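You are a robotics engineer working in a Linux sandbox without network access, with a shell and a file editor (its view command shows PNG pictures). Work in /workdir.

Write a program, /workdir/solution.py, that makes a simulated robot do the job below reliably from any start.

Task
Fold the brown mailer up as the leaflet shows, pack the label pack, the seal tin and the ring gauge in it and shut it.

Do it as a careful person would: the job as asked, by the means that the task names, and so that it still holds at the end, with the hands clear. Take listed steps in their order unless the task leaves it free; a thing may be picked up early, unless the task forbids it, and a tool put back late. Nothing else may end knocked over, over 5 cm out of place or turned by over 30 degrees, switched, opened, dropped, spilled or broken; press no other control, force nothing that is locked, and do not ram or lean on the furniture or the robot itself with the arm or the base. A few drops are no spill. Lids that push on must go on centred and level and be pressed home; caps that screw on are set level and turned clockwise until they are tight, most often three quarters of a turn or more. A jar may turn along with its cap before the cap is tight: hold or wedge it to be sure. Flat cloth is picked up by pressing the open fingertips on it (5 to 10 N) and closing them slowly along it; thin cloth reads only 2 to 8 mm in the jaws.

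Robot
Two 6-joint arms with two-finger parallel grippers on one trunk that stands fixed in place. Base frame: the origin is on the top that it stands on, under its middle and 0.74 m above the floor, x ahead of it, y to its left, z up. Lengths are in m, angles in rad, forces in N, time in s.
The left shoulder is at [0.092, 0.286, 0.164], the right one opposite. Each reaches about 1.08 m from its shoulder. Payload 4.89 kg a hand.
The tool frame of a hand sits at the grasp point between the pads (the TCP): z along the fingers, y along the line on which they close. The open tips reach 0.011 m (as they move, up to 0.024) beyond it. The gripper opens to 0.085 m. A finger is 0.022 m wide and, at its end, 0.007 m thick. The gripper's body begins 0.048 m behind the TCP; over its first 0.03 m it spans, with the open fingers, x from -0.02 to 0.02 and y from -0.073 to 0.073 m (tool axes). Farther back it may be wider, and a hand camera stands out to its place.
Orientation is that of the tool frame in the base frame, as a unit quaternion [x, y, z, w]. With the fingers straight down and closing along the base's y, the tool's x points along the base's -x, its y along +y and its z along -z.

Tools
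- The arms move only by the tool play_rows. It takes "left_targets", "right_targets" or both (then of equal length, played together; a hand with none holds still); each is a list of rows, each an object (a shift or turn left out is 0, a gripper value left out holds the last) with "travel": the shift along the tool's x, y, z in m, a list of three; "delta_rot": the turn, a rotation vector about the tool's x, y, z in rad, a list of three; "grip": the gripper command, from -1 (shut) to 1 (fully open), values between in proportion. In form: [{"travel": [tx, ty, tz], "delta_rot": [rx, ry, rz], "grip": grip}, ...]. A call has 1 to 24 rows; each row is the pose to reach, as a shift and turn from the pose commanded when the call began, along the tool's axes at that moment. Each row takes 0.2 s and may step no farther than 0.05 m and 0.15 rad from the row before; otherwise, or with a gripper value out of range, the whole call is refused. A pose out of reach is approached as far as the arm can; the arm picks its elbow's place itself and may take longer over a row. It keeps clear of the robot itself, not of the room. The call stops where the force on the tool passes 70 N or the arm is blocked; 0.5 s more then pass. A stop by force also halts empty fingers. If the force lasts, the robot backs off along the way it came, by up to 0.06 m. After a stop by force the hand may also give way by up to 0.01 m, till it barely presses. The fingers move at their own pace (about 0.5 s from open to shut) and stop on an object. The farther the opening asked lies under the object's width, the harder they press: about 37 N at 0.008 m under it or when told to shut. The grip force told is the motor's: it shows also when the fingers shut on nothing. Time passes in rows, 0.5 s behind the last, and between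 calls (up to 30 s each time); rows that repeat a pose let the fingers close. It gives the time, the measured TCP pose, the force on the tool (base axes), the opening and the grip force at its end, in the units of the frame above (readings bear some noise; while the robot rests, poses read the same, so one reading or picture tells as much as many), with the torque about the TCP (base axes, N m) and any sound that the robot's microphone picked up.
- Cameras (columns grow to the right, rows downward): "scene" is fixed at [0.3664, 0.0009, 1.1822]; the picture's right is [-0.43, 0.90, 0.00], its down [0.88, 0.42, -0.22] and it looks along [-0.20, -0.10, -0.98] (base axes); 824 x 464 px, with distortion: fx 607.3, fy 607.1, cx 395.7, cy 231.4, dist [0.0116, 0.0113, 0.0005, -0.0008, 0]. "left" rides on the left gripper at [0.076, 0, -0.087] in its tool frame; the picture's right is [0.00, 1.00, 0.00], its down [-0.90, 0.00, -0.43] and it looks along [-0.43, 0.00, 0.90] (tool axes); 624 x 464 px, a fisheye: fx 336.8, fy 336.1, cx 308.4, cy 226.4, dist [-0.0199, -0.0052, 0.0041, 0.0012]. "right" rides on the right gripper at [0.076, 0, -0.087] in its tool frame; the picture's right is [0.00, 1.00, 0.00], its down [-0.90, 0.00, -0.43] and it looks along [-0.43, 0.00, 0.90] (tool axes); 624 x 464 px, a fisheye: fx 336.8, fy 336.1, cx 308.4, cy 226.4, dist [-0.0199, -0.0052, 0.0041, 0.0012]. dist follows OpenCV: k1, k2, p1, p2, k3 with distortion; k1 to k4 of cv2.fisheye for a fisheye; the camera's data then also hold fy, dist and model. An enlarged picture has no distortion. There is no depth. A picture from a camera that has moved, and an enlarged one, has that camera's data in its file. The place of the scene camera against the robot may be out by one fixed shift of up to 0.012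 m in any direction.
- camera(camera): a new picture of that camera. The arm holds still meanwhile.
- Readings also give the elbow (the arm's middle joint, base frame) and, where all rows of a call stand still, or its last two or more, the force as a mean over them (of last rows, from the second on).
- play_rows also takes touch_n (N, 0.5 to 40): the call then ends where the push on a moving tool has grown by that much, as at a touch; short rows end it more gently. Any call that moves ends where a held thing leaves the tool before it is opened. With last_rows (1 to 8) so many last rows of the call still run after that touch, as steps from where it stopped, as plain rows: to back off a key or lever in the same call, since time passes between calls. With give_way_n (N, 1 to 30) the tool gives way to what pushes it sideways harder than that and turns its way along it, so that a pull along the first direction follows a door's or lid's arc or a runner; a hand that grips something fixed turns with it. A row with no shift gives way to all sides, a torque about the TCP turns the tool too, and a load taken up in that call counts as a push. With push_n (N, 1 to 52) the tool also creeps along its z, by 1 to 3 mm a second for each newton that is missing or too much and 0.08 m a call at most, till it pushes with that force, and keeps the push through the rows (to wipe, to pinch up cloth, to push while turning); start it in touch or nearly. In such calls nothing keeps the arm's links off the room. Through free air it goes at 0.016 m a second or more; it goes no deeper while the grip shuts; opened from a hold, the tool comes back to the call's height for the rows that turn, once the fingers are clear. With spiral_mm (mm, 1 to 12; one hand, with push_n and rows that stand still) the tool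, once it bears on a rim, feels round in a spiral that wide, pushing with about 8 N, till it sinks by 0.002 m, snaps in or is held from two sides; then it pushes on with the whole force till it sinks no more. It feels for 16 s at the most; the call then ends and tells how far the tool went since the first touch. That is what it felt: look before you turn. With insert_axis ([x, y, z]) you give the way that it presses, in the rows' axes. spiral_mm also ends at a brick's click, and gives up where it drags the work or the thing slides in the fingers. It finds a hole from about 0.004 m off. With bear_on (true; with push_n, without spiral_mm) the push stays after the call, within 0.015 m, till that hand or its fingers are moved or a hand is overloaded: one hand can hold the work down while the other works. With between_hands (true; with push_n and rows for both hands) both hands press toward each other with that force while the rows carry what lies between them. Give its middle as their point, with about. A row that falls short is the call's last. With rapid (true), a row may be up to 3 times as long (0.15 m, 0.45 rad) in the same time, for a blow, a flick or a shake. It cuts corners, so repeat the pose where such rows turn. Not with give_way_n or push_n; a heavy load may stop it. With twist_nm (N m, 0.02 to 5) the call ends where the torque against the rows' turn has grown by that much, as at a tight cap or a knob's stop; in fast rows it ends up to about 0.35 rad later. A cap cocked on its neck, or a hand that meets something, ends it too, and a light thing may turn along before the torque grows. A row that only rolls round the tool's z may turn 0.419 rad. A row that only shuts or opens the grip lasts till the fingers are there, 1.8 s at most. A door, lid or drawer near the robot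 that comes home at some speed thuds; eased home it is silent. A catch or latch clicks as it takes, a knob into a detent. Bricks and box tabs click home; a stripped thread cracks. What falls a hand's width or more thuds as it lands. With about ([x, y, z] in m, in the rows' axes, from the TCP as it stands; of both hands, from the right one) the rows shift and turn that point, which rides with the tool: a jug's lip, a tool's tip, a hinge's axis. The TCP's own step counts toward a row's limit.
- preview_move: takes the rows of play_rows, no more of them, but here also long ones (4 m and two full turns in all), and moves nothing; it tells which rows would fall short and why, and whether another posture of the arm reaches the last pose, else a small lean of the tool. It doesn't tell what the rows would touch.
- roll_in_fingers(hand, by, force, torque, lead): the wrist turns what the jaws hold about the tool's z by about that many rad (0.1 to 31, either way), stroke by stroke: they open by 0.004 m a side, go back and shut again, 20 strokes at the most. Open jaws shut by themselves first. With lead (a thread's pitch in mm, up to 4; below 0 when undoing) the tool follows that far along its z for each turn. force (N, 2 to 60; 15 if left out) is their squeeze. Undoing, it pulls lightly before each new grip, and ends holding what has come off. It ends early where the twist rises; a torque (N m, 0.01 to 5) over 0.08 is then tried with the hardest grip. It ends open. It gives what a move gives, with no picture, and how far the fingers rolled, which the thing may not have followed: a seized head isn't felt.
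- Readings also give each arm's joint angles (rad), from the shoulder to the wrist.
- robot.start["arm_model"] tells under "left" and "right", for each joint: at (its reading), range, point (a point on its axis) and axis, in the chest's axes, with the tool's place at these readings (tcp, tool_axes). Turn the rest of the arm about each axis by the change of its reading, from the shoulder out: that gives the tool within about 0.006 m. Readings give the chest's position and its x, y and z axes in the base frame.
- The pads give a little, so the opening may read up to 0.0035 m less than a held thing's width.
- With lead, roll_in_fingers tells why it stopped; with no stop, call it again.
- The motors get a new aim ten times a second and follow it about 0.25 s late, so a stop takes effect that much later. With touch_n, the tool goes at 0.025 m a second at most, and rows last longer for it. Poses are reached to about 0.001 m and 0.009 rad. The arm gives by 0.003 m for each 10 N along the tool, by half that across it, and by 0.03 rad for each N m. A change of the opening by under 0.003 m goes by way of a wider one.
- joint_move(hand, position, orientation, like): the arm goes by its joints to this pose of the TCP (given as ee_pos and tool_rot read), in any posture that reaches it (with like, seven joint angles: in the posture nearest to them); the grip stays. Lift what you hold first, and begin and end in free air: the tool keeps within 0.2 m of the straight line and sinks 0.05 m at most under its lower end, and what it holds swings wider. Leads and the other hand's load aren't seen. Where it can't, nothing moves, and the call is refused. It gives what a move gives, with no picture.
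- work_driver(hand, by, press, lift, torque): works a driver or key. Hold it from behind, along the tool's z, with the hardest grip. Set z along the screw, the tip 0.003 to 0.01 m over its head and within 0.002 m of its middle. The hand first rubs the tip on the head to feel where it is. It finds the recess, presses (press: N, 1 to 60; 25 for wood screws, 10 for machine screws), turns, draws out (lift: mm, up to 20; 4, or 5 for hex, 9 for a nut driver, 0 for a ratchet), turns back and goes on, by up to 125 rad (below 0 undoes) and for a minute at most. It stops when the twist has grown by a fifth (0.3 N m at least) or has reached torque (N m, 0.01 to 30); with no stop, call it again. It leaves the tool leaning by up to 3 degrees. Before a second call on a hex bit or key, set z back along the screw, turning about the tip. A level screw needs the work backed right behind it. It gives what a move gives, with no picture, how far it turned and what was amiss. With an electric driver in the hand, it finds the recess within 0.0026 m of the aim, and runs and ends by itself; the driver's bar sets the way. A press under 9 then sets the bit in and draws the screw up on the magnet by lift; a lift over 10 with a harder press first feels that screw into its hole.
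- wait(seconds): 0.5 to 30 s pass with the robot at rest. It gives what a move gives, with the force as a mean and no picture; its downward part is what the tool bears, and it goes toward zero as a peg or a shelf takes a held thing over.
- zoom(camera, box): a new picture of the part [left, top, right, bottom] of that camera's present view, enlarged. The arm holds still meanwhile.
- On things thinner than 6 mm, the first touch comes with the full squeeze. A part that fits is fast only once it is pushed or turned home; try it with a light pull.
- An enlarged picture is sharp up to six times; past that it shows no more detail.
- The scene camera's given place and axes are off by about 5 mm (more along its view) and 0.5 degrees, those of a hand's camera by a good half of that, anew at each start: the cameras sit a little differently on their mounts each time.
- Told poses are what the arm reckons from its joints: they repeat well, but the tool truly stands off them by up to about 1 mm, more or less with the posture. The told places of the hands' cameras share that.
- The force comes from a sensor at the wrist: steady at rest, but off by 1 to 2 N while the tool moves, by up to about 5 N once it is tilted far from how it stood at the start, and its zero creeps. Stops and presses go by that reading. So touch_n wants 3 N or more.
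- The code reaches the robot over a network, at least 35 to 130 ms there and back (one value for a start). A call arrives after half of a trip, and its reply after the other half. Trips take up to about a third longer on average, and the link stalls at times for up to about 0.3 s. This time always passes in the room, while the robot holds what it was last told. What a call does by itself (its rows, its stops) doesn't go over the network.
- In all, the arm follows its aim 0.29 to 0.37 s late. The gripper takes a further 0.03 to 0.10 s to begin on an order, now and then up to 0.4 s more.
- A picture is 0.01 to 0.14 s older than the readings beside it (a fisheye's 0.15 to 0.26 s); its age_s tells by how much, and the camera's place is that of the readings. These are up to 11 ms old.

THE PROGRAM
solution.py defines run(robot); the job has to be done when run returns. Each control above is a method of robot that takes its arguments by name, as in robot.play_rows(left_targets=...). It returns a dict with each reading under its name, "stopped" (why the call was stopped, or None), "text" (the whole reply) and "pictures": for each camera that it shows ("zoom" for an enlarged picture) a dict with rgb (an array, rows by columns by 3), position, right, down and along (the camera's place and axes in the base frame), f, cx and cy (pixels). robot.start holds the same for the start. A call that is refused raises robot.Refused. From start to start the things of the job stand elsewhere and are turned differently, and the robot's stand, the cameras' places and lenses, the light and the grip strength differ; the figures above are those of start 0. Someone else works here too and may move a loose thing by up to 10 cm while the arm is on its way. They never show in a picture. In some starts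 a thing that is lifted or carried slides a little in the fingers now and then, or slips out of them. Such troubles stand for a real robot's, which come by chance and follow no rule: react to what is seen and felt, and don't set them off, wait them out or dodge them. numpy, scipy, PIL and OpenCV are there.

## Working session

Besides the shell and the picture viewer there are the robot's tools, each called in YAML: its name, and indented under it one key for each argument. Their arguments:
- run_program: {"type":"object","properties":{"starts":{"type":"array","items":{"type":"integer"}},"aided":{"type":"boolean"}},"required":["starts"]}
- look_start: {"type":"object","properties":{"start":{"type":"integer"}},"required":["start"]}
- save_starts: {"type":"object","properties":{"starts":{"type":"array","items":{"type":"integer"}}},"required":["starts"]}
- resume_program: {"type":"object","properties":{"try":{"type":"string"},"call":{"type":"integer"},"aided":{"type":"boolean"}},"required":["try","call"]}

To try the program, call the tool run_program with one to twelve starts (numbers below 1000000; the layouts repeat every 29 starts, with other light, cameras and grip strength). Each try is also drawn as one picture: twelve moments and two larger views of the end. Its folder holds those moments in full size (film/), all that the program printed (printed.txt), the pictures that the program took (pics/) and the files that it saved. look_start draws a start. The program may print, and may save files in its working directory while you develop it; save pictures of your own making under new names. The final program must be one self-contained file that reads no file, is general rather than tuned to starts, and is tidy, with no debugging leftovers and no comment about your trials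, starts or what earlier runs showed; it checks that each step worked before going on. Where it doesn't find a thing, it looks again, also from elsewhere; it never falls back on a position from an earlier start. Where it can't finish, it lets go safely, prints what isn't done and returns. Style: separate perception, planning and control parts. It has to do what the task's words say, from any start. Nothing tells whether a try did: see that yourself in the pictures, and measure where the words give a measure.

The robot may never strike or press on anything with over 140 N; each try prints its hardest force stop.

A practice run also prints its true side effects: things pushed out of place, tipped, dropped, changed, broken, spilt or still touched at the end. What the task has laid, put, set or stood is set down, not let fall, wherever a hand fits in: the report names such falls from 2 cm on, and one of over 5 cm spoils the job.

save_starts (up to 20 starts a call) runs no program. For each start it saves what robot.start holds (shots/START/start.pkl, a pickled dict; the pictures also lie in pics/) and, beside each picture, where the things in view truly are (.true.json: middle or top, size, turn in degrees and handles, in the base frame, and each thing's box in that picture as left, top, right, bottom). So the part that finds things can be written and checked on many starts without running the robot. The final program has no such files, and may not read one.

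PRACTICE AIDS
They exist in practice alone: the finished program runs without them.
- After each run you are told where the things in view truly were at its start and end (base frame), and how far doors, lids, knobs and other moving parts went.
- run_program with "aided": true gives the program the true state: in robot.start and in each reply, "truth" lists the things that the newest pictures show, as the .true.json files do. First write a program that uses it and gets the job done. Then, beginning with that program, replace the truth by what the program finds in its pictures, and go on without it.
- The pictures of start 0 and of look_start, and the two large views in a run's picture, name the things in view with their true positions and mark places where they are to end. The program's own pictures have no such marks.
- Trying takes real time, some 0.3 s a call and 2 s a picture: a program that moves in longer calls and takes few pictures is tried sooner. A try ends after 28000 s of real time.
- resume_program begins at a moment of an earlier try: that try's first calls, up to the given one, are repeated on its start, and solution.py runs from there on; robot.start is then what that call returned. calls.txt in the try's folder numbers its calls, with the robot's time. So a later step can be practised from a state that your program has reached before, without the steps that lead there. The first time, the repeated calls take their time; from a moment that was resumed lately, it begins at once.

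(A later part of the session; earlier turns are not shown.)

```bash
cd /workdir; cat src/c_plan.py src/c2_keys.py
```

```text
# ======================================================================================
# Planning
# ======================================================================================

ROOMY = 6.0  # more slack than this is no better
# One pose of a stroke: the tool's rotations to choose from (box frame), the TCP's place and an extra
# cost for each, the opening, the creases' angles then, and the panels that the fingers may touch.
Key = namedtuple('Key', 'rotations places cost opening angles touching')


def segment_gaps(a, b, c, d):
    """Distances between the segments a-b and c-d."""
    def dot(p, q):
        return np.einsum('...i,...i', p, q)
    u, v, w = b - a, d - c, a - c
    uu, uv, vv, uw, vw = dot(u, u), dot(u, v), dot(v, v), dot(u, w), dot(v, w)
    s = np.clip((uv * vw - vv * uw) / np.maximum(uu * vv - uv * uv, 1e-6), 0, 1)
    t = np.clip((uv * s + vw) / np.maximum(vv, 1e-6), 0, 1)
    s = np.clip((uv * t - uw) / np.maximum(uu, 1e-6), 0, 1)
    return np.linalg.norm(w + s[..., None] * u - t[..., None] * v, axis=-1)


def capsule_gap(mine, theirs):
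    gaps = segment_gaps(mine[0][:, :, None], mine[1][:, :, None], theirs[0][:, None], theirs[1][:, None])
    return (gaps - mine[2][:, None] - theirs[2]).min((1, 2))


def robot_slack(world, hand, points, opening, with_other, passing):
    """Room to spare between an arm and the rest of the robot. In passing, an arm needs little room from itself."""
    starts, ends, radii = mine = arm_capsules(points, opening)
    i, j = OWN_PAIRS
    own = segment_gaps(starts[:, i], ends[:, i], starts[:, j], ends[:, j]) - radii[i] - radii[j]
    theirs = arm_capsules(arm_points(OTHER[hand], world.joints[OTHER[hand]]), world.opening[OTHER[hand]])
    theirs[2][1:4] += 15  # the robot keeps farther from an upper arm than from a hand
    if with_other:
        theirs = theirs[0].reshape(1, -1, 3), theirs[1].reshape(1, -1, 3), np.tile(theirs[2], len(theirs[0]))
    else:
        theirs = theirs[0][:1, :1], theirs[1][:1, :1], theirs[2][:1]
    return np.min([(own.min(1) - 44) * (10 if passing else 1), (capsule_gap(mine, MAST) - 10) / 2,
                   (capsule_gap(mine, theirs) - 20) / 2], 0)


def room_slack(world, hand, points, opening, angles, touching):
    """Room to spare between an arm and the card, the table, the arms' feet and the loose things."""
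    spheres = np.vstack([hand_spheres(opening), world.loads.get(hand, np.zeros((0, 4)))])
    from_tip = tip_reach(opening) - spheres[:, 2]
    axes = np.stack([points['x'], points['y'], points['z']], 1)
    wrist = [points['wrist2'], points['wrist1'], (points['wrist2'] + points['wrist3']) / 2,
             (points['wrist1'] + points['wrist2']) / 2]
    wrist += [points['wrist1'] - back * points['fore'] for back in (55, 110, 165, 220)]
    centres = np.concatenate([spheres[:, :3] @ axes + points['tcp'][:, None], np.stack(wrist, 1)], 1)
    centres = centres.astype(np.float32)
    from_tip = np.append(from_tip, [300] * len(wrist))
    reach = np.append(spheres[:, 3], [48] * len(wrist)) + np.clip(0.1 * from_tip - 4, -2, 8)
    fingers = from_tip < (75 if 'deep' in touching else 40)
    over_table = (centres[..., 0] < world.table_edge + 15 + reach) & ~(fingers & ('table' in touching))
    gaps = np.where(over_table, centres[..., 2], np.inf)
    from_foot = np.hypot(centres[..., 0] - SHOULDER[0], abs(centres[..., 1]) - SHOULDER[1]) - FOOT_ROOM
    gaps = np.minimum(gaps, np.maximum(from_foot, centres[..., 2] - SHOULDER[2]))
    for name, thing in world.things.items():
        length, width = SIZES[name]
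        off = (centres[..., :2] - thing[:2, 3]) @ thing[:2, :2]
        beside = (np.linalg.norm(off, axis=-1) - width / 2 if length == width
                  else (abs(off) - (length / 2, width / 2)).max(-1))
        gap = np.hypot(np.maximum(beside, 0), np.maximum(centres[..., 2] - thing[2, 3] - THING_HEIGHT, 0))
        gaps = np.minimum(gaps, np.where(fingers & (name in touching), np.inf, gap))
    if world.box is not None:
        limit = (reach + 27).astype(np.float32)
        for name, frame in panel_frames(angles).items():
            back = np.linalg.inv(world.box @ frame).astype(np.float32)
            off = abs(centres @ back[2, :3] + (back[2, 3] - np.float32(CARD / 2)))
            near = np.nonzero((off < limit) & ~(fingers & (name in touching)))
            normals, offsets = EDGES[name]
            beside = (normals @ back[:2, :3] @ centres[near].T + (normals @ back[:2, 3] - offsets)[:, None]).max(0)
            gaps[near] = np.minimum(gaps[near], np.hypot(np.maximum(beside, 0), off[near]) - CARD / 2)
    return np.minimum((gaps - reach).min(1), 25)


def slack(world, hand, joints, opening, angles=None, touching=(), with_other=True, passing=False):
    """Room to spare for rows of joint angles; below 0 is too near."""
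    if len(joints) > 500:
        return np.concatenate([slack(world, hand, part, opening, angles, touching, with_other, passing)
                               for part in np.array_split(joints, 1 + len(joints) // 400)])
    points = arm_points(hand, joints)
    room = robot_slack(world, hand, points, opening, with_other, passing)
    free = room > 0
    if free.any():
        points = {name: value[free] for name, value in points.items()}
        room[free] = np.minimum(room[free], room_slack(world, hand, points, opening, angles or world.angles, touching))
    return room


def leaning(leans, rolls):
    """Rotations of a downward tool: its wrist leans towards each (X, Y), its x axis points at each roll."""
    rotations = [turn((-y, x, 0), 1) @ turn(UP, roll) for x, y in leans for roll in rolls]
    return np.array(rotations) @ np.diag([1.0, -1, -1])


LEANS = [(x, y) for x in range(-70, 71, 10) for y in range(-70, 71, 10) if np.hypot(x, y) < 73]
ANY_WAY = leaning(LEANS, range(0, 360, 15))


def lean_cost(rotations, lean, weight):
    """Grows as the tool's axis strays from the given lean; weight is the cost at about 30 degrees."""
    return weight * 7.5 * (1 - rotations[:, :, 2] @ leaning([lean], [0])[0][:, 2])


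def tip_places(rotations, point, normal, gap=0.0):
    """TCP places at which the shut fingertips stand by gap off a surface, their middle over point."""
    depth = -np.einsum('i,nij,kj->nk', normal, rotations, SHUT_TIP - (0, 0, 24)).min(1)
    return point + (depth + gap)[:, None] * normal - 24 * rotations[:, :, 2]


def plan_stroke(world, hand, keys, with_other=True, sway=()):
    """The cheapest smooth chain of poses through the keys: its cost and the poses in the base frame.
    There must be room also if the back wall, and the lid with it, sways to these angles."""
    best, last, layers = np.zeros(1), world.joints[hand][None], []
    for number, key in enumerate(keys):
        poses = world.box @ pose(key.rotations, key.places)
        joints, room = joints_for(hand, poses)
        chosen = np.flatnonzero((room > 0.04) & (key.cost < 30))
        total, came_from = key.cost + 100 * np.clip(0.25 - room, 0, None) ** 2, np.zeros(len(poses), int)
        for part in np.array_split(chosen, 1 + len(chosen) // 200):
            moves = (joints[part] ** 2).sum(1)[:, None] + (last ** 2).sum(1) - 2 * joints[part] @ last.T
            if layers:
                alike = poses[part, :3, :3].reshape(-1, 9) @ layers[-1][0][:, :3, :3].reshape(-1, 9).T
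                steps = best + 25 * moves + 1e6 * ((moves > 1.5) | (alike < 1 + 2 * np.cos(np.radians(19))))
            else:
                steps = best + 0.3 * moves
            total[part] += steps.min(1)
            came_from[part] = steps.argmin(1)
        chosen = chosen[total[chosen] < 1e5]
        spare = np.full(len(chosen), np.inf)
        for swayed in [{}] + [{'back wall': angle} for angle in sway]:
            if len(chosen):
                spare = np.minimum(spare, slack(world, hand, joints[chosen], key.opening,
                                                {**world.angles, **key.angles, **swayed}, key.touching, with_other))
                chosen, spare = chosen[spare > 0], spare[spare > 0]
        if not len(chosen):
            raise Failed(f'the {hand} hand has no room at pose {number + 1} of {len(keys)}')
        best, last = total[chosen] + 0.3 * np.clip(ROOMY - spare, 0, None) ** 2, joints[chosen]
        layers.append((poses[chosen], came_from[chosen]))
    index, chain = best.argmin(), []
    for poses, came_from in reversed(layers):
        chain.insert(0, poses[index])
        index = came_from[index]
    return best.min(), chain


def plan_fixed(hand, key, panel, scenes, with_other=True):
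    """The best of a key's poses for a hand that stays with a panel through the scenes (worlds).
    Returns its cost and its pose in each scene."""
    on_panel = np.linalg.inv(panel_frames(scenes[0].angles)[panel]) @ pose(key.rotations, key.places)
    chosen, cost, last = np.argsort(key.cost), np.array(key.cost, float), None
    for scene in scenes:
        joints, room = joints_for(hand, scene.frame(panel) @ on_panel[chosen])
        moves = ((joints - (scene.joints[hand] if last is None else last)) ** 2).sum(1)
        cost[chosen] += 100 * np.clip(0.25 - room, 0, None) ** 2 + (0.3 * moves if last is None else 0)
        usable = np.flatnonzero((room > 0.04) & ((moves < 4) | (last is None)))[:2000]
        spare = slack(scene, hand, joints[usable], key.opening, None, key.touching, with_other)
        cost[chosen[usable]] += 0.3 * np.clip(ROOMY - spare, 0, None) ** 2
        chosen, last = chosen[usable[spare > 0]], joints[usable[spare > 0]]
        if not len(chosen):
            raise Failed(f'the {hand} hand has no room at the {panel}')
    best = chosen[cost[chosen].argmin()]
    return cost[best], [scene.frame(panel) @ on_panel[best] for scene in scenes]


def pose_costs(world, hand, poses, opening, touching=(), with_other=True):
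    """For each pose, a cost that grows as room gets scarce; infinite where there is none."""
    joints, room = joints_for(hand, poses)
    spare = np.full(len(joints), -1.0)
    if (room > 0.04).any():
        spare[room > 0.04] = slack(world, hand, joints[room > 0.04], opening, None, touching, with_other)
    cost = 100 * np.clip(0.25 - room, 0, None) ** 2 + 0.3 * np.clip(ROOMY - spare, 0, None) ** 2
    return np.where(spare > 0, cost, np.inf)


def plan_travel(world, hand, goal, opening):
    """A way through free air from where the arm is to a pose: legs of (poses, slack along them)."""
    start = tool_poses(hand, world.joints[hand])[0]
    random = np.random.default_rng(0)
    stops = [start, goal]
    for end in (start, goal):
        stops += [shifted(end, UP * rise - end[:3, 2] * back)
                  for rise in (0, 25, 70, 150, 260) for back in (0, 25, 70, 150) if rise or back]
        stops += [shifted(end, random.normal(0, spread, 3) + UP * spread / 2) for spread in (18, 30, 70) * 25]
    for share in random.random(80):
        stop = between(start, goal, share)
        stops.append(pose(turn(random.normal(0, 1, 3), 15) @ stop[:3, :3],
                          stop[:3, 3] + random.normal((80, 0, 140), 90)))
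    joints, room = joints_for(hand, np.array(stops))
    joints[0] = world.joints[hand]
    spare = slack(world, hand, joints, opening, passing=True)
    usable = np.flatnonzero(((room > 0.04) & (spare > 3)) | (np.arange(len(stops)) < 2))
    joints, spare, places = joints[usable], spare[usable], np.array(stops)[usable, :3, 3]
    lengths = (np.linalg.norm(places[:, None] - places, axis=-1)
               + 120 * np.linalg.norm(joints[:, None] - joints, axis=-1))
    costs, legs = lengths + 60, {}
    for _ in range(400):
        before, route = dijkstra(costs, indices=0, return_predecessors=True)[1], [1]
        while route[0] > 0:
            route.insert(0, before[route[0]])
        if route[0] < 0:
            break
        fresh = [leg for leg in zip(route, route[1:]) if leg not in legs]
        if not fresh:
            return [legs[leg] for leg in zip(route, route[1:])]
        for i, j in fresh:
            shares = np.linspace(0, 1, int(lengths[i, j] / 6) + 2)
            along = joints[i] + shares[:, None] * (joints[j] - joints[i])
            room = slack(world, hand, along, opening, passing=True)
            # Keep well clear, except close to an end that is itself tight.
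            wanted = np.minimum(min(spare[i], 8) - 0.7 + 0.06 * lengths[i, j] * shares,
                                min(spare[j], 8) - 0.7 + 0.06 * lengths[i, j] * (1 - shares))
            legs[i, j] = tool_poses(hand, along), room
            if (room < np.minimum(wanted, 8)).any():
                # Legs that pass the same spot are likely to fail too.
                spot = legs[i, j][0][room.argmin(), :3, 3]
                costs += (costs > 0) * 120 * np.exp(-(segment_gaps(places[:, None], places, spot, spot) / 35) ** 2)
                costs[i, j] = costs[j, i] = 0
    raise Blocked(f'the {hand} hand finds no way')


# ---- strokes ----

TIP_CLEAR = 0.3  # a fingertip that catches a flat edge stays this far above the table


def push_key(world, crease, angle, spot, gap=0.0):
    """The shut fingertips on the outer face of a flap folded to angle; spot is on the flat blank.
    They should point at the face, but behind a back ear there may only be room to hook round its end."""
    angles = {crease: angle}
    frame = panel_frames({**world.angles, **angles})[crease]
    normal = -frame[:3, 2]
    along = ANY_WAY.transpose(0, 2, 1) @ normal
    give = 2.5 * along ** 2 @ (0.4, 1.0, 0.3)
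    places = tip_places(ANY_WAY, apply(frame, (*spot, 0)), normal, gap or -give)
    weight = 15 if 'back ear' in crease and angle < 45 else 60
    cost = weight * np.clip(0.3 + along[:, 2], 0, None) ** 2 + along[:, 1] ** 2 + lean_cost(ANY_WAY, (0, 0), 0.5)
    return Key(ANY_WAY, places, cost, 0, angles, family(crease) + (PANELS[crease].parent,))


def lift_keys(world, crease, edge, outward, folds):
    """An upright fingertip that bears on a flap's free edge and takes it up along its arc."""
    outward = np.array([*outward, 0.0]) / np.hypot(*outward)
    across = np.cross(UP, outward)[:2]
    heading = np.degrees(np.arctan2(outward[1], outward[0]))
    rotations = leaning([across * lean for lean in range(-20, 21, 5)], (heading, heading + 180))
    level = tip_places(rotations, UP * TIP_CLEAR, UP) + 11 * outward
    keys = []
    for fold in folds:
        frame = panel_frames({**world.angles, crease: fold})[crease]
        sink = np.interp(fold, (36, 60, 90), (0, 12, 18))
        point = apply(frame, (*edge, 0))
        if fold > 90:
            point = point - frame[:3, :3] @ PANELS[crease].out * sink
        else:
            point = point - UP * sink
        keys.append(Key(rotations, level + point, lean_cost(rotations, (0, 0), 8), 0, {crease: fold},
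                        family(crease) + ('table',)))
    return keys


def edge_key(world, crease, angle, edge, gap=0.0, overlap=16):
    """The side of the shut fingers against the free edge of a flap that stands off the table."""
    frame = panel_frames({**world.angles, crease: angle})[crease]
    away = PANELS[crease].out
    along = abs(ANY_WAY.transpose(0, 2, 1) @ away)
    half = np.maximum(along[:, :2] @ (11, 5.7), along[:, :2] @ (7, 12.7)) - 1.5 * along[:, 1] ** 2
    places = apply(frame, (*edge, 0)) + (half + gap)[:, None] * away - (24 - overlap) * ANY_WAY[:, :, 2]
    cost = lean_cost(ANY_WAY, 10 * away[:2], 2) + 60 * np.clip(ANY_WAY[:, :, 2] @ away, 0, None) ** 2
    return Key(ANY_WAY, places, cost, 0, {crease: angle}, family(crease))


def roll_keys(world, side):
    """The fingers raise a side wall, open, roll it over the ears and squeeze it upright.
    The leading finger pushes; the trailing one ends outside and keeps the outer wall up.
    At the end they rise, since the tabs would jam on the floor if the wall were dragged down.
    The camera is kept to the front, away from the lid; at first the wrist may have to skew the fingers for that."""
    sign, outer = SIDES[side], f'{side} outer wall'
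    touching = family(outer) + (f'{side} front ear', f'{side} back ear')

    def key(fold, roll, along, opening, thick, beyond=0, lean=0):
        """A spot of the leading finger (thick: from its pad; beyond: from its tip) on the inner wall."""
        first = min(0.8 * roll, 90)
        angles = {outer: fold, f'{side} wall top': first, f'{side} inner wall': roll - first}
        spot = apply(panel_frames(angles)[f'{side} inner wall'], (sign * (167.1 + along), -2, 0))
        rotations = leaning([(sign * lean, y) for y in range(-20, 1, 5)], range(240, 301, 5) if roll < 100 else [270])
        outward = rotations[:, :, 1] * np.sign(sign * rotations[:, :1, 1])
        opening = 95.5 - abs(spot[0]) if opening is None else opening
        places = (spot + (opening / 2 + thick) * outward + (beyond - tip_reach(opening)) * rotations[:, :, 2]
                  + np.outer(11 * abs(rotations[:, 2, 0]), UP) * (beyond == 0))
        cost = lean_cost(rotations, (sign * lean, -5), 3) + (10 + opening) * rotations[:, 1, 1] ** 2
        return Key(rotations, places, cost, opening, angles, touching + ('deep',) * (roll > 130))
    start = world.angles[outer]
    keys = [key(start, 0, 64, 0, 30, 28, 15)._replace(touching=())]
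    keys += [key(fold, 0, 64, opening, 10.5, 26, lean) for fold, opening, lean in zip(
        np.linspace(start, 90, 7), (0, 0, 0, 16, 32, 48, 64), (15, 15, 15, 10, 5, 0, 0))]
    keys += [key(90, roll, along, 64, thick) for roll, along, thick in (
        (20, 44, 10), (40, 44, 6), (65, 45, 5), (90, 47, 3), (105, 48, 0))]
    return keys + [key(90, roll, along, None, 0)
                   for roll, along in ((120, 50), (140, 56), (156, 58), (168, 53), (180, 46))]


def shut_keys(world, sign):
    """The open fingers astride the lid's front edge: the rear one brings the lid down, and the front one
    folds the tuck flap in, so that it enters behind the front wall. The hand leans to its own side (sign)."""
    def key(lid, tuck, on_lid, on_tuck=None, lean=0, opening=0, gaps=(0, 0)):
        angles = {'lid': lid, 'tuck flap': tuck, 'back wall': world.angles['back wall'] if any(gaps) else 90}
        frames = panel_frames({**world.angles, **angles})
        rear = apply(frames['lid'], (0, 233 - on_lid, -gaps[0]))
        span = opening * turn((1, 0, 0), -lean) @ (0, -1, 0)
        if on_tuck:
            span = apply(frames['tuck flap'], (0, 233 + on_tuck, -gaps[1])) - rear
        opening = np.linalg.norm(span)
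        y, x = span / opening, np.array([1.0, 0, 0])
        rotations = np.array([turn(y, tilt) @ np.column_stack([x * flip, y * flip, np.cross(x, y)])
                              for tilt in range(-25, 26, 5) for flip in (1, -1)])
        z = rotations[:, :, 2]
        places = rear + span / 2 - tip_reach(opening) * z - 11 * abs(z[:, :1]) * np.cross(x, y)
        return Key(rotations, places, 30 * (z[:, 0] + 0.34 * sign) ** 2, opening, angles, ('lid', 'tuck flap'))
    start, rest = world.angles['lid'], world.angles['tuck flap']
    return ([key(start, rest, -10, 36, gaps=(11, 6)), key(start, 80, 12, 37, gaps=(7, 0))]
            + [key(max(lid, start), tuck, on_lid, on_tuck) for lid, tuck, on_lid, on_tuck in (
                (8, 82, 17, 39), (22, 84, 25, 40), (36, 88, 32, 40), (50, 96, 38, 40), (50, 110, 38, 38),
                (50, 124, 38, 36), (57, 123, 38, 35), (64, 118, 38, 32), (68, 114, 38, 30))]
            + [key(lid, tuck, 36, lean=lean, opening=opening) for lid, tuck, lean, opening in (
                (69, 101, -17, 50), (72, 98, -3, 66), (80, 93, 0, 70), (87, 90, 0, 70), (93, 90, 0, 70))])


# ---- holding, carrying, looking ----

def plan_hold(hand, spot, lean, scenes, with_other=False):
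    """The shut fingertips on a part of the blank that lies flat."""
    flat = [name for name, frame in panel_frames(scenes[0].angles).items() if frame[2, 2] > 0.99]
    places = tip_places(ANY_WAY, np.array([*spot, CARD]), UP)
    cost = lean_cost(ANY_WAY, lean, 3) + 30 * np.clip(0.8 + ANY_WAY[:, 2, 2], 0, None)
    return plan_fixed(hand, Key(ANY_WAY, places, cost, 0, {}, (*flat, 'table')), 'floor', scenes, with_other)[1][0]


def plan_rim_hold(world, hand):
    """The shut fingertips on the top of a side wall, just outside the lid's way."""
    sign = world.sign(hand)
    rotations = leaning([(sign * x, y) for x in (5, 10, 15, 20) for y in range(-20, 21, 10)], (0, 180))
    places = (sign * 99.0, -5, 70.5) - 24 * rotations[:, :, 2]
    key = Key(rotations, places, lean_cost(rotations, (sign * 12, 0), 2), 0, {},
              family(f'{world.side(hand)} outer wall'))
    return plan_fixed(hand, key, 'floor', [world.imagine(angles={'lid': lid}) for lid in (0, 25, 52)])[1][0]


def plan_pinch(hand, panel, scenes, spots, with_other=True):
    """The fingers either side of the front wall or the tuck flap, from its free edge: a pose for each scene."""
    sign, frame = scenes[-1].sign(hand), panel_frames(scenes[0].angles)[panel]
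    depth, crease = (-88, 'front wall') if panel == 'front wall' else (262, 'back wall')
    upright = leaning([(x, 0) for x in range(-40, 41, 10)], (0, 180))
    rotations = np.tile(frame[:3, :3] @ folded(crease, -90)[:3, :3] @ upright, (len(spots), 1, 1))
    tips = np.repeat(apply(frame, [(sign * x, depth, CARD / 2) for x in spots]), len(upright), 0)
    cost = np.tile(lean_cost(upright, (0, 0), 1), len(spots))
    key = Key(rotations, tips - 24 * rotations[:, :, 2], cost, 20, {}, (panel,))
    return plan_fixed(hand, key, panel, scenes, with_other)[1]


Carry = namedtuple('Carry', 'cost hand pick place grasp')
Shove = namedtuple('Shove', 'cost hand poses')


def grasp_pose(name, lean, flip, along):
    """The tool in a thing's frame: across its width, somewhere along its length, the wrist leaning that way too."""
    rotation = leaning([(lean, 0)], (flip,))[0]
    height = 5 + 11 * abs(rotation[2, 0])
    tips = np.array([along, 0, height - 5 * rotation[2, 2]])
    return pose(rotation, tips - (tip_reach(SIZES[name][1]) - 5) * rotation[:, 2])


def above(at, rise):
    """A pose over another, drawn back a little along the tool."""
    return shifted(at, rise * UP - 0.3 * rise * at[..., :3, 2])


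def pick_opening(name):
    return SIZES[name][1] + 13


def plan_carry(world, hand, name, targets):
    """The cheapest grasp that suits both where a thing lies and one of the targets (frames for it)."""
    def costs(poses, touching):
        flat = [pose_costs(world, hand, each, pick_opening(name), ('table', 'floor', *touching)) for each in poses]
        return sum(flat).reshape(poses[0].shape[:2])

    def joints(poses):
        return joints_for(hand, poses)[0].reshape(*poses.shape[:2], 6)
    is_round = SIZES[name][0] == SIZES[name][1]
    lying = world.things[name] @ pose([turn(UP, yaw) for yaw in range(0, 360, 15 if is_round else 180)])
    beneath = [other for other, at in world.things.items() if apart(at, world.things[name])[0] < 45]
    ways = np.array(list(itertools.product(range(0, 61, 5), (0, 180), (0,) if is_round else (0, -12, 12, 24))))
    grasps = np.array([grasp_pose(name, *way) for way in ways])
    picks = lying[:, None] @ grasps
    to_pick = costs([shifted(picks, rise * UP) for rise in (0, 45)], beneath)
    to_pick += ways[:, 0] / 20 + np.maximum(ways[:, 0] - 40, 0) / 3 + abs(ways[:, 2]) / 10
    usable = np.isfinite(to_pick).any(0)
    if not usable.any():
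        return Carry(np.inf, hand, None, None, None)
    grasps, picks, places = grasps[usable], picks[:, usable], targets[:, None] @ grasps[usable]
    swing = ((joints(picks)[:, None] - joints(places)) ** 2).sum(-1)
    total = to_pick[:, None, usable] + costs([above(places, rise) for rise in (0, 25, 55)], SIZES) + 0.2 * swing
    i, j, k = np.unravel_index(total.argmin(), total.shape)
    return Carry(total[i, j, k], hand, picks[i, k], places[j, k], grasps[k])


def plan_shove(world, hand, name):
    """The shut fingertips push a thing along the table, the way that it gains the most room."""
    thing, best = world.things[name], Shove(np.inf, hand, None)
    body = apply(thing, thing_spheres(name)[:, :3]) - thing[:3, 3]
    for heading, aside in itertools.product(yaw_of(thing) + np.arange(0, 360, 45), (0, -15, 15)):
        ahead, left, _ = turn(UP, heading).T
        room = spot_room(world, name, thing[:3, 3] + np.outer((25, 50, 75), ahead), [world.box] * 2)
        if room[-1] > -25 and room[1] >= min(room[0], 0):
            rotations = leaning([lean for lean in LEANS if np.hypot(*lean) < 46], heading + np.arange(0, 360, 90))
            behind = thing[:3, 3] + ((body @ ahead).min() - 26) * ahead + aside * left
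            start = pose(rotations, tip_places(rotations, behind, UP, 4))
            stops = [shifted(start, by) for by in (30 * UP, 0, 45 * ahead, 85 * ahead, 75 * ahead + 30 * UP)]
            cost = lean_cost(rotations, (0, 0), 1) + abs(aside) / 10 - min(room[-1], 30) / 5
            for number, stop in enumerate(stops):
                cost += pose_costs(world, hand, stop, 0, ('table',) if number < 2 else ('table', name))
            if cost.min() < best.cost:
                best = Shove(cost.min(), hand, [stop[cost.argmin()] for stop in stops])
    return best


def swung_aside(hand):
    """Poses in which an idle arm points in various directions, high over the table."""
    return tool_poses(hand, np.radians([(pan, 8, 78, 86, 90, 0) for pan in (0, -25, -50, -75, -100, 20)]))


def plan_view(world, hand, target, heading, height, distance, roll=0):
    """A pose whose camera looks at a point from about this heading (base frame), angle of height and distance.
    The point lies above the fingers in the picture; roll 0 has the picture upright."""
    views, costs = [], []
    for turned, raised, rolled in itertools.product(range(-30, 31, 10), range(-10, 21, 5), range(-180, 180, 15)):
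        level = turn(UP, heading + turned) @ np.array([[0.0, 0, -1], [1, 0, 0], [0, -1, 0]])
        axes = level @ turn((1, 0, 0), -(height + raised)) @ turn(UP, rolled)
        views.append(pose(axes @ turn((1, 0, 0), -6), target - distance * axes[:, 2]))
        off = (rolled - roll + 180) % 360 - 180
        costs.append((turned / 15) ** 2 + (raised / 8) ** 2 + (off / 40) ** 2)
    poses = np.array(views) @ np.linalg.inv(CAMERA_MOUNT)
    swing = ((joints_for(hand, poses)[0] - world.joints[hand]) ** 2).sum(1)
    costs = np.array(costs) + 0.1 * swing + 8 * (1 + poses[:, 2, 2])
    best = np.argsort(costs)[:900]
    costs = costs[best] + 3 * pose_costs(world, hand, poses[best], MAX_OPENING, with_other=False)
    if not np.isfinite(costs).any():
        raise Failed(f'the {hand} camera has no room')
    return poses[best[costs.argmin()]]


# ---- where to work ----

def flat_distance(boxes, points):
    """How far points on the table are from the flat blank, at the nearest of several places of it."""
    local = np.array([apply(np.linalg.inv(box), points)[:, :2] for box in boxes])
    return np.min([(local @ normals.T - offsets).max(-1) for normals, offsets in EDGES.values()], (0, 1))


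def way_through(places):
    return [between(a, b, share) for a, b in zip(places, places[1:]) for share in np.linspace(0, 1, 12)]


def in_the_way(world, places):
    """The things that the flat blank would meet if it slid through these places."""
    return [name for name in world.things if flat_distance(
        way_through(places), apply(world.things[name], thing_spheres(name)[:, :3])).min() < 22]


def plan_places(world):
    """Where to raise the lid, far enough ahead for it to clear the mast, and where to do the rest:
    about midway between the arms, and on the table by a good margin."""
    if world.table_edge < 340:
        raise Failed('the table has no room for the mailer')
    x = min(np.clip(world.table_edge - 55, 325, 370), world.table_edge - 25)
    options = [(flat_pose(max(x, 353), y, 90), flat_pose(x, y, 90)) for y in (0, -20, 20, -40, 40)]
    return min(options[:5 if x > 335 else 3], key=lambda places: len(in_the_way(world, [world.box, *places])))


def spot_room(world, name, spots, places):
    """Room to spare for a thing at spots on the table: from the blank's way, the robot, the edge and the others."""
    radius = np.hypot(*SIZES[name]) / 2
    rooms = [flat_distance(way_through(places), spots) - radius - 12, world.table_edge - spots[:, 0] - radius - 10,
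             np.linalg.norm(spots[:, :2], axis=1) - 130, spots[:, 0] + 5]
    rooms += [np.linalg.norm((spots - SHOULDER * MIRROR[hand])[:, :2], axis=1) - 190 for hand in HANDS]
    rooms += [np.linalg.norm(spots - at[:3, 3], axis=1) - radius - SIZES[other][0] / 2 - 20
              for other, at in world.things.items() if other != name]
    return np.min(rooms, 0)


def free_spots(world, name, places):
    """Frames for a thing on the table, near it and with room around."""
    spots = grid(np.arange(0, 460, 10), np.arange(-680, 681, 10), [0.0])
    room = spot_room(world, name, spots, places)
    spots, room = spots[room > 0], room[room > 0]
    if not len(spots):
        raise Failed(f'there is no free place for the {name}')
    best = np.argsort(np.linalg.norm(spots - world.things[name][:3, 3], axis=1) - 8 * np.minimum(room, 20))[:24:4]
    return np.array([pose(turn(UP, yaw), spot) for spot in spots[best] for yaw in range(0, 360, 30)])
```

```bash
cd /workdir; cat src/d_control.py src/z_run.py; sed -n 1,330p src/e_job.py
```

```text
# ======================================================================================
# Control
# ======================================================================================

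ROW_TIME = 0.2


class Arms:
    """Moves the hands along poses in the base frame and keeps the world's arms up to date."""

    def __init__(self, robot, world):
        self.robot, self.world, self.reading, self.clicks = robot, world, {}, 0
        self.note(robot.start)
        self.aim = {hand: self.pose(hand) for hand in HANDS}
        self.asked = dict(world.opening)

    def note(self, reply):
        self.reading = {**{k: v for k, v in self.reading.items() if 'mean' not in k}, **reply}
        self.clicks += reply.get('text', '').count('click')
        for hand in HANDS:
            self.world.joints[hand] = np.delete(self.reading[f'{hand}_joint angles'], 2)
            self.world.opening[hand] = np.clip(1000 * self.reading[f'{hand}_grip_width'], 0, MAX_OPENING)
        return reply

    def pose(self, hand):
        return pose(Rotation.from_quat(self.reading[f'{hand}_tool_rot']).as_matrix(),
                    1000 * np.array(self.reading[f'{hand}_ee_pos']))

    def force(self, hand):
        return np.array(self.reading.get(f'{hand}_mean force', self.reading[f'{hand}_ft_force']))

    def wait(self, seconds):
        self.note(self.robot.wait(seconds=seconds))

    def settle(self, hand):
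        """Make the robot's commanded pose the known one; only in free air."""
        here = self.pose(hand)
        self.note(self.robot.joint_move(hand=hand, position=(here[:3, 3] / 1000).tolist(),
                                        orientation=Rotation.from_matrix(here[:3, :3]).as_quat().tolist(),
                                        like=list(self.reading[f'{hand}_joint angles'])))
        self.aim[hand] = here

    def play(self, hand, rows):
        """Play rows of (pose, opening). A force stop or a row that falls short is a failure; card that
        slides off the fingers ends a call too, and then the rest is played (grips are checked elsewhere)."""
        while rows:
            batch, back = rows[:24], np.linalg.inv(self.aim[hand])
            targets = [{'travel': ((back @ frame)[:3, 3] / 1000).tolist(),
                        'delta_rot': Rotation.from_matrix((back @ frame)[:3, :3]).as_rotvec().tolist(),
                        'grip': float(np.clip(2 * opening / MAX_OPENING - 1, -1, 1))} for frame, opening in batch]
            reply = self.note(self.robot.play_rows(**{f'{hand}_targets': targets}))
            self.aim[hand], self.asked[hand] = batch[-1]
            stopped, other = reply['stopped'], OTHER[hand]
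            if stopped:
                kept, self.aim = self.aim[other], {each: self.pose(each) for each in HANDS}
                row = re.search(r'row (\d+)', stopped)
                if 'held thing' not in stopped:
                    raise Failed(f'the {hand} hand was stopped: {stopped}')
                if hand in self.world.loads:
                    raise Slipped(f'a thing slipped out of the {hand} hand')
                if apart(kept, self.aim[other])[0] > 1:
                    self.move(other, [kept], 10)
                done = int(row[1]) if row else len(batch)
                rows = self.rows((self.aim[hand], batch[done - 1][1]), [batch[done - 1]], 60) + rows[done:]
            elif 'short' in reply['text'] or apart(self.pose(hand), self.aim[hand])[0] > 25:
                self.aim[hand] = self.pose(hand)
                raise Blocked(f'the {hand} arm fell short of its way')
            else:
                rows = rows[24:]

    def rows(self, start, stops, speed):
        """Rows that lead from start through the stops, all (pose, opening), at a speed in mm/s."""
        rows = []
        for (a, opening_a), (b, opening_b) in zip([start] + stops, stops):
            distance, angle = apart(a, b)
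            count = int(np.ceil(max(distance / speed / ROW_TIME, angle / min(0.14, 0.003 * speed), 1e-3)))
            rows += [(between(a, b, k / count), opening_a + (opening_b - opening_a) * k / count)
                     for k in range(1, count + 1)]
        return rows

    def move(self, hand, stops, speed=60, stay=0):
        """Go through poses or (pose, opening) pairs in straight lines, then stay for some rows."""
        pairs = []
        for stop in stops:
            pairs.append(stop if isinstance(stop, tuple) else (stop, pairs[-1][1] if pairs else self.asked[hand]))
        self.play(hand, self.rows((self.aim[hand], self.asked[hand]), pairs, speed) + pairs[-1:] * stay)

    def nudge(self, hand, by, speed=60, stay=0):
        self.move(hand, [shifted(self.aim[hand], by)], speed, stay)

    def grip(self, hand, opening):
        self.play(hand, [(self.aim[hand], opening)] * 2)

    def travel(self, hand, goal, opening=None):
        """Go through free air to a pose, slowly where there is little room. The fingers shut before, or open after."""
        now = self.world.opening[hand]
        opening = self.asked[hand] if opening is None else opening
        width = min(opening, self.asked[hand])
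        if width < self.asked[hand] and slack(self.world, hand, self.world.joints[hand][None], now)[0] < 20:
            self.grip(hand, width)
            if self.world.opening[hand] > width + 2:
                self.grip(hand, now)
                raise Failed(f'the {hand} fingers are not clear')
        rows, last = [], self.aim[hand]
        for poses, spare in plan_travel(self.world, hand, goal, now if hand in self.world.loads else width):
            for k in range(1, len(poses)):
                distance, angle = apart(last, poses[min(k + 1, len(poses) - 1)])
                share = np.clip(spare[max(0, k - 4):k + 12].min() / 22, 0.3, 1)
                if k == len(poses) - 1 or distance > 44 * share or angle > 0.135 * share ** 0.5:
                    rows += self.rows((last, width), [(poses[k], width)], 240)
                    last = poses[k]
            rows.append(rows[-1])
        self.play(hand, rows + [(goal, opening)] * (1 + 2 * (opening > width)))

    def press(self, hand, direction, newtons, unloaded, most=14):
        """Creep along a direction until the hand pushes with this force; returns the way gone, or None."""
        gone = 0.0
        while True:
            missing = newtons + (self.force(hand) - unloaded) @ direction
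            if missing < 0.15 * newtons:
                return gone
            if gone >= most:
                return None
            step = float(np.clip(missing / 2.8, 0.8, 5))
            self.nudge(hand, direction * step, speed=10, stay=2)
            gone += step

    def push(self, hand, direction, newtons, unloaded, most=14):
        gone = self.press(hand, direction, newtons, unloaded, most)
        if gone is None:
            raise Failed(f'the {hand} hand feels nothing where the card should be')
        return gone


def run(robot):
    job = Job(robot)
    steps = [('find the mailer and the things', job.survey), ('fold the mailer up', job.raise_walls)]
    steps += [(f'pack the {name}', lambda name=name, layer=layer: job.pack(name, layer))
              for layer, name in enumerate(SIZES)]
    steps += [('shut the mailer', job.close)]
    while steps:
        try:
            steps[0][1]()
        except (Failed, robot.Refused) as trouble:
            print(f'Giving up: {trouble}. Not done: ' + '; '.join(what for what, _ in steps))
            job.back_off()
            with contextlib.suppress(Failed):
                job.let_go()
            return
        steps.pop(0)
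    print('The mailer is folded, packed and shut.')

# ======================================================================================
# The job
# ======================================================================================

OVERFOLD = 146  # from here a crease springs back to about a right angle
Hold = namedtuple('Hold', 'hand at part box newtons unloaded')  # a hand presses the mailer on the table


class Job:
    def __init__(self, robot):
        self.world = World()
        self.arms = Arms(robot, self.world)
        self.eyes = Eyes(robot, self.arms, self.world)
        self.holding = None
        self.pinching = set()
        self.rolled = set()   # the hands that have felt their side wall rolled over
        self.fallen = set()   # the things that have slipped and not been set down since
        self.posts = {}       # for each hand, where it last stood to watch the mailer, and the mailer's place then
        self.place = None

    # ---- getting about and looking ----

    def free_hands(self):
        return [hand for hand in HANDS if hand not in self.pinching and not (self.holding and self.holding.hand == hand)]

    def make_room(self, hand, poses):
        """Swing the other arm aside, if it is idle and near this hand's way."""
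        idle = OTHER[hand]
        if idle in self.free_hands():
            spots = np.array([self.arms.aim[idle], *swung_aside(idle)])
            costs = pose_costs(self.world.passing(hand, poses), idle, spots, self.world.opening[idle])
            best = np.argmin(costs + 0.1 * np.arange(len(spots)))
            if best:
                self.arms.travel(idle, spots[best])

    def go(self, hand, goal, opening=None):
        """Take a hand through free air to a pose; if there is no way, the other arm tries making one."""
        world, idle = self.world, OTHER[hand]
        with contextlib.suppress(Blocked):
            return self.arms.travel(hand, goal, opening)
        for aside in swung_aside(idle)[::-1] if idle in self.free_hands() and idle not in world.loads else ():
            with contextlib.suppress(Blocked):
                if np.isfinite(pose_costs(world.passing(hand, [goal]), idle, aside, world.opening[idle])[0]):
                    plan_travel(world.passing(idle, [aside]), hand, goal, world.opening[hand])
                    self.arms.travel(idle, aside)
                    break
        self.arms.travel(hand, goal, opening)

    def view(self, hand, *viewpoint):
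        at = plan_view(self.world, hand, *viewpoint)
        self.make_room(hand, [at])
        self.go(hand, at, MAX_OPENING)
        return self.eyes.shoot(hand)

    def withdraw(self, hand):
        """Take a hand out of the way, to where its camera sees the mailer from the front and the side."""
        world, arms = self.world, self.arms
        if hand not in self.posts or apart(self.posts[hand][1], world.box)[0] > 40:
            middle = apply(world.box, (0, 20, 65))
            self.posts[hand] = plan_view(world, hand, middle, 58 * MIRROR[hand][1], 47, 390), world.box
        if max(apart(arms.aim[hand], self.posts[hand][0])) > 0.05:
            self.go(hand, self.posts[hand][0], MAX_OPENING)

    def withdraw_all(self):
        """Withdraw the free hands; one may have to wait for the other."""
        for hand in sorted(self.free_hands(), key=lambda hand: self.arms.aim[hand][1, 3] * MIRROR[hand][1]) * 2:
            with contextlib.suppress(Failed):
                self.withdraw(hand)

    def look(self, *creases):
        """Measure where the mailer is and how far these creases are folded.
        If the pictures do not fit, look from elsewhere too, and doubt every crease."""
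        world, eyes = self.world, self.eyes
        self.withdraw_all()
        if not eyes.track([eyes.shoot(hand) for hand in self.free_hands()], creases):
            self.let_go()
            self.withdraw_all()
            views = [eyes.shoot(hand) for hand in HANDS]
            for hand in HANDS:
                with contextlib.suppress(Failed):
                    views.append(self.view(hand, apply(world.box, (0, 20, 50)), 25 * MIRROR[hand][1], 62, 440))
                    self.withdraw(hand)
            if not eyes.track(views, [name for name in list(PANELS)[1:] if 'top' not in name and 'inner' not in name]):
                raise Failed('the mailer is not seen lying on the table as it should')
        if self.holding and apart(self.holding.box, world.box)[0] > 12:
            self.let_go()

    def survey(self):
        """Find the table's edge, the mailer and the things, and learn how the cameras sit."""
        world, eyes, views = self.world, self.eyes, []
        for hand in HANDS:
            self.arms.settle(hand)
        for spot, heading in (((190, 330, 0), 15), ((220, 100, 0), 45)):
            views += [self.view(hand, spot * MIRROR[hand], heading * MIRROR[hand][1], 68, 500) for hand in HANDS]
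            eyes.find_table_edge(views)
            if eyes.find_mailer(views):
                break
        else:
            raise Failed('the mailer is nowhere to be seen')
        middle, close = apply(world.box, (0, 50, 0)), []
        for hand in HANDS:
            sign = MIRROR[hand][1]
            for heading, height, distance, roll in ((20, 62, 440, 0), (45, 68, 430, 130)):
                close.append(self.view(hand, middle, heading * sign, height, distance, roll * sign))
            self.withdraw(hand)
            close.append(eyes.shoot(hand))
        if not eyes.calibrate(close):
            self.look()
        eyes.find_things(views + close, list(SIZES))
        for name in SIZES:
            if name not in world.things:
                self.search(name)

    def search(self, name, near=None):
        """Look for a thing: where it was last, then all over the table."""
        world = self.world
        world.things.pop(name, None)
        spots = [(x, y * sign, 0) for x, y in ((170, 520), (60, 200), (260, 250)) for sign in (1, -1)]
        for spot in ([] if near is None else [near * (1, 1, 0), world.box[:3, 3]]) + spots:
            hand = 'left' if spot[1] > 0 else 'right'
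            self.withdraw_all()
            try:
                view = self.view(hand, np.array(spot, float), -20 * MIRROR[hand][1], 62, 340)
            except Failed:
                continue
            self.eyes.find_things([view], [name])
            if name in world.things:
                return
        raise Failed(f'the {name} is nowhere to be seen')

    # ---- skills ----

    def hold(self, hand, at, part, newtons=28):
        """Press the mailer on the table with the shut fingertips."""
        arms = self.arms
        self.make_room(hand, [at, shifted(at, 40 * UP)])
        self.go(hand, shifted(at, 14 * UP), 0)
        unloaded = arms.force(hand)
        arms.move(hand, [shifted(at, 3 * UP)], 40)
        arms.move(hand, [shifted(at, -4 * UP)], 10, stay=2)
        arms.push(hand, -UP, newtons, unloaded)
        self.holding = Hold(hand, at, part, self.world.box, newtons, unloaded)

    def let_go(self):
        if self.holding:
            (hand, at, *_), self.holding = self.holding, None
            self.arms.move(hand, [shifted(at, 2 * UP), shifted(at, 16 * UP)], 50)

    def holds(self, hand, part):
        """Whether this hand holds this part already, and if so, see that it still presses.
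        Any other hold is given up."""
        if self.holding and (self.holding.hand, self.holding.part) != (hand, part):
            other = self.holding.hand
            self.let_go()
            if other != hand:
                self.withdraw(other)
        if self.holding:
            self.arms.push(hand, -UP, self.holding.newtons - 3, self.holding.unloaded)
        return bool(self.holding)

    def hold_side(self, hand, scenes, with_other=False):
        if not self.holds(hand, 'side'):
            sign = self.world.sign(hand)
            spot = 182 * sign, np.clip(self.world.box[0, 3] + 42 - self.world.table_edge, 8, 38)
            self.hold(hand, plan_hold(hand, spot, (10 * sign, -20), scenes, with_other), 'side')

    def hold_rim(self, hand, poses):
        """Hold the box by a side wall, clear of the poses that the other hand will go through."""
        self.hold(hand, plan_rim_hold(self.world.passing(OTHER[hand], poses), hand), 'rim', 26)

    def straddle(self, hand, poses, opening):
        """Bring the open fingers to the first of the poses that the hand is to go through."""
        before = shifted(poses[0], -58 * poses[0][:3, 2])
        self.make_room(hand, [before, *poses])
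        self.go(hand, before, opening)
        self.pinching.add(hand)
        self.arms.move(hand, poses[:1], 80)

    def pinch(self, hand, poses, opening=36):
        self.straddle(hand, poses, opening)
        self.arms.grip(hand, 0)
        self.check_pinch(hand)

    def check_pinch(self, hand):
        if not 1.2 < self.world.opening[hand] < 6:
            raise Failed(f'the {hand} hand does not have the card')

    def lead(self, hand, poses, speed=60):
        """Move the card that a hand pinches, and see that it stays in the fingers."""
        self.arms.move(hand, poses, speed)
        self.check_pinch(hand)

    def unpinch(self, hand):
        self.pinching.discard(hand)
        self.arms.grip(hand, max(30, self.world.opening[hand] + 12))
        self.arms.nudge(hand, -68 * self.arms.aim[hand][:3, 2], 120)

    def back_off(self):
        """After a mishap: open pinches and draw low hands back; a hand that holds the mailer down stays."""
        arms = self.arms
        for hand in self.free_hands() + list(self.pinching):
            with contextlib.suppress(Failed):
                if hand in self.pinching:
                    self.unpinch(hand)
                elif arms.aim[hand][2, 3] < 230:
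                    if self.world.opening[hand] > 2:
                        arms.grip(hand, min(self.world.opening[hand] + 20, MAX_OPENING))
                    arms.move(hand, [shifted(arms.aim[hand], 15 * UP - 30 * arms.aim[hand][:3, 2])], 50)
        if self.holding and self.holding.part in ('rim', 'back'):
            self.let_go()

    def feel_table(self, hand, at):
        """How far off the arm's height is at a pose just over the table; 0 if the table ends before it."""
        arms = self.arms
        arms.move(hand, [shifted(at, 2 * UP)], 40, stay=1)
        unloaded, sag = arms.force(hand), arms.aim[hand][2, 3] - arms.pose(hand)[2, 3]
        arms.move(hand, [shifted(at, -UP * (TIP_CLEAR + 1.2))], 4, stay=2)
        if arms.press(hand, -UP, 2.0, unloaded, 1.5) is None:
            return 0.0
        return sag + arms.pose(hand)[2, 3] + TIP_CLEAR - at[2, 3]

    def lift_edge(self, hand, poses, folds, inward, overhangs):
        """Take a flat flap up by its edge. On the table the fingertip has only 2 mm of the edge and soon slips,
        so it just starts the crease, and then takes the edge again where that now stands off the table."""
        arms = self.arms
        before = shifted(poses[0], -9 * inward)
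        arms.travel(hand, shifted(before, 14 * UP), 0)
        unloaded = arms.force(hand)
        low = UP * (-9 if overhangs else self.feel_table(hand, before)); self.log('table', low[2])
        arms.move(hand, [shifted(before, low + 0.3 * UP), shifted(poses[0], low + inward)], 14, stay=2)
        bite = 1 + arms.push(hand, inward, 12 if overhangs else 15, unloaded); self.log('edge', round(bite, 1))
        if not overhangs:
            start = [shifted(at, low + inward * bite) for at, fold in zip(poses, folds) if 0 < fold < 32]
            arms.move(hand, start, 60); self.log('start')
            arms.move(hand, [shifted(before, UP * (start[-1][2, 3] - before[2, 3])), shifted(before, 6 * UP)], 70); self.log('drop')
            low += 1.5 * UP
            arms.move(hand, [shifted(before, low), shifted(poses[0], low + bite * inward)], 25)
            bite += arms.push(hand, inward, 12, unloaded); self.log('edge', round(bite, 1))
        arms.move(hand, [shifted(at, inward * bite * np.interp(fold, (25, 60), (1, 0))
                                 + UP * np.interp(fold, (0, 15, 30, 60), (low[2], min(low[2], -3), -5, 0)))
                         for at, fold in zip(poses[1:], folds[1:])], 50); self.log('lifted')

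    def stroke(self, hand, approach, push, retreat, stay, newtons=0, sway=()):
        """Push a flap through the keys, and on downwards till it resists with some force;
        keep it there for a while, so that the crease sets, and let it spring back."""
        arms = self.arms
        poses = plan_stroke(self.world, hand, [approach._replace(touching=())] + push + retreat, sway=sway)[1]
        arms.travel(hand, poses[0], 0)
        arms.move(hand, poses[1:1 + len(push)], 55, stay=2)
        if newtons:
            unloaded = arms.force(hand) - 2.5 * UP
            arms.nudge(hand, -6 * UP, 10, stay=2)
            for _ in range(2):
                arms.press(hand, -UP, newtons, unloaded, 5)
                arms.wait(stay / 2)
        else:
            arms.wait(stay)
        self.log('over')
        arms.move(hand, poses[1 + len(push):], 70)

    def overfold(self, hand, crease, spot, top, stay, sway=()):
        """Fold a small flap far over, pushing at spot(angle), so that it springs back to a right angle."""
        world, start, rest = self.world, self.world.angles[crease], rest_angle(top)

        def key(angle, gap=0.0):
            return push_key(world, crease, angle, spot(angle), gap)
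        self.stroke(hand, key(start, 14), [key(a) for a in np.linspace(start, top, int((top - start) / 12) + 2)],
                    [key(a) for a in np.linspace(top, rest, 5)[1:]] + [key(rest - 5, 12)], stay, 0, sway)
        world.angles[crease] = rest

    # ---- folding ----

    def start_front(self, worker, top=135):
        world, arms, holder, crease = self.world, self.arms, OTHER[worker], 'front wall'
        sign = world.sign(worker)
        if not self.holds(holder, 'floor'):
            self.hold(holder, plan_hold(holder, (0, 25), (-15 * sign, 25), world.sweep(crease, (0, top))), 'floor')
        self.look()
        if not self.holding:
            raise Failed('the mailer has been moved')
        spot, folds = (30 * sign, -106), (0, 8, 18, 28, 38, 48, 60)
        lift = lift_keys(world, crease, (spot[0], -123), (0, -1), folds)
        push = [push_key(world, crease, a, spot) for a in np.linspace(72, top, 6)]
        back = [push_key(world, crease, a, spot, gap) for a, gap in ((110, 0), (90, 0), (72, 0), (62, 12))]
        poses = plan_stroke(world, worker, lift + push + back)[1]
        overhangs = min(apply(world.box, (spot[0] + x, -123, 0))[0] for x in (-13, 13)) > world.table_edge + 8
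        self.lift_edge(worker, poses[:len(lift)], folds, world.along((0, 1, 0)), overhangs)
        arms.move(worker, poses[len(lift):], 55)
        world.angles[crease] = rest_angle(top, held=False)
        self.let_go()

    def start_back(self, worker, goal, tilt=66):
        """Slide the mailer to a place and start the back crease: one hand keeps the back wall flat
        while the other tips the floor up."""
        world, arms, holder = self.world, self.arms, OTHER[worker]
        front, rest, sign = world.angles['front wall'], rest_angle(tilt), world.sign(worker)
        scenes = [world.imagine(goal @ folded('back wall', -a), {'back wall': a, 'front wall': front - 0.3 * a})
                  for a in np.linspace(0, tilt, 7)]
        first, *poses = plan_pinch(worker, 'front wall', [world] + scenes, (60, 45), False)
        self.let_go()
        self.pinch(worker, [first, between(first, poses[0], 0.5), *poses])
        self.lead(worker, [shifted(poses[0], 0.5 * UP)], 70)
        world.box = goal; self.log('slid')
        self.hold(holder, plan_hold(holder, (-55 * sign, 104), (-20 * sign, 10), [world.passing(worker, poses)], True), 'back')
        self.lead(worker, poses[1:])
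        arms.wait(4); self.log('tipped', world.opening[worker])
        self.lead(worker, poses[-2:2:-1])
        self.let_go()
        arms.nudge(holder, world.along((-130 * sign, 0, 100)), 120)
        self.lead(worker, poses[2::-1]); self.log('down')
        world.angles['back wall'] = rest - 3
        beside = world.passing(worker, [poses[0], shifted(poses[0], -68 * poses[0][:3, 2])])
        self.hold_side(holder, beside.sweep('back wall', (rest, 90, 120, OVERFOLD)), True)
        self.unpinch(worker)

    def overfold_back(self, worker):
        world, crease = self.world, 'back wall'
        start, sign = world.angles[crease], world.sign(worker)
        self.hold_side(OTHER[worker], world.sweep(crease, (start, 90, 120, OVERFOLD)))

        def at_edge(angle, gap=0.0, overlap=16):
            return edge_key(world, crease, angle, (99 * sign, 223), gap, overlap)

        def on_face(angle, x, y, gap=0.0):
            return push_key(world, crease, angle, (x * sign, y), gap)
        self.stroke(worker, at_edge(start, 18, 32),
                    [at_edge(a, 0, overlap) for a, overlap in zip(np.linspace(start, 92, 6), (26, 20, 16, 16, 16, 16))]
                    + [on_face(104, 85, 195), on_face(116, 60, 145), on_face(127, 40, 112), on_face(137, 40, 113)],
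                    [on_face(135, 40, 110), on_face(115, 50, 125), on_face(100, 60, 150), on_face(84, 70, 180, 14)],
```

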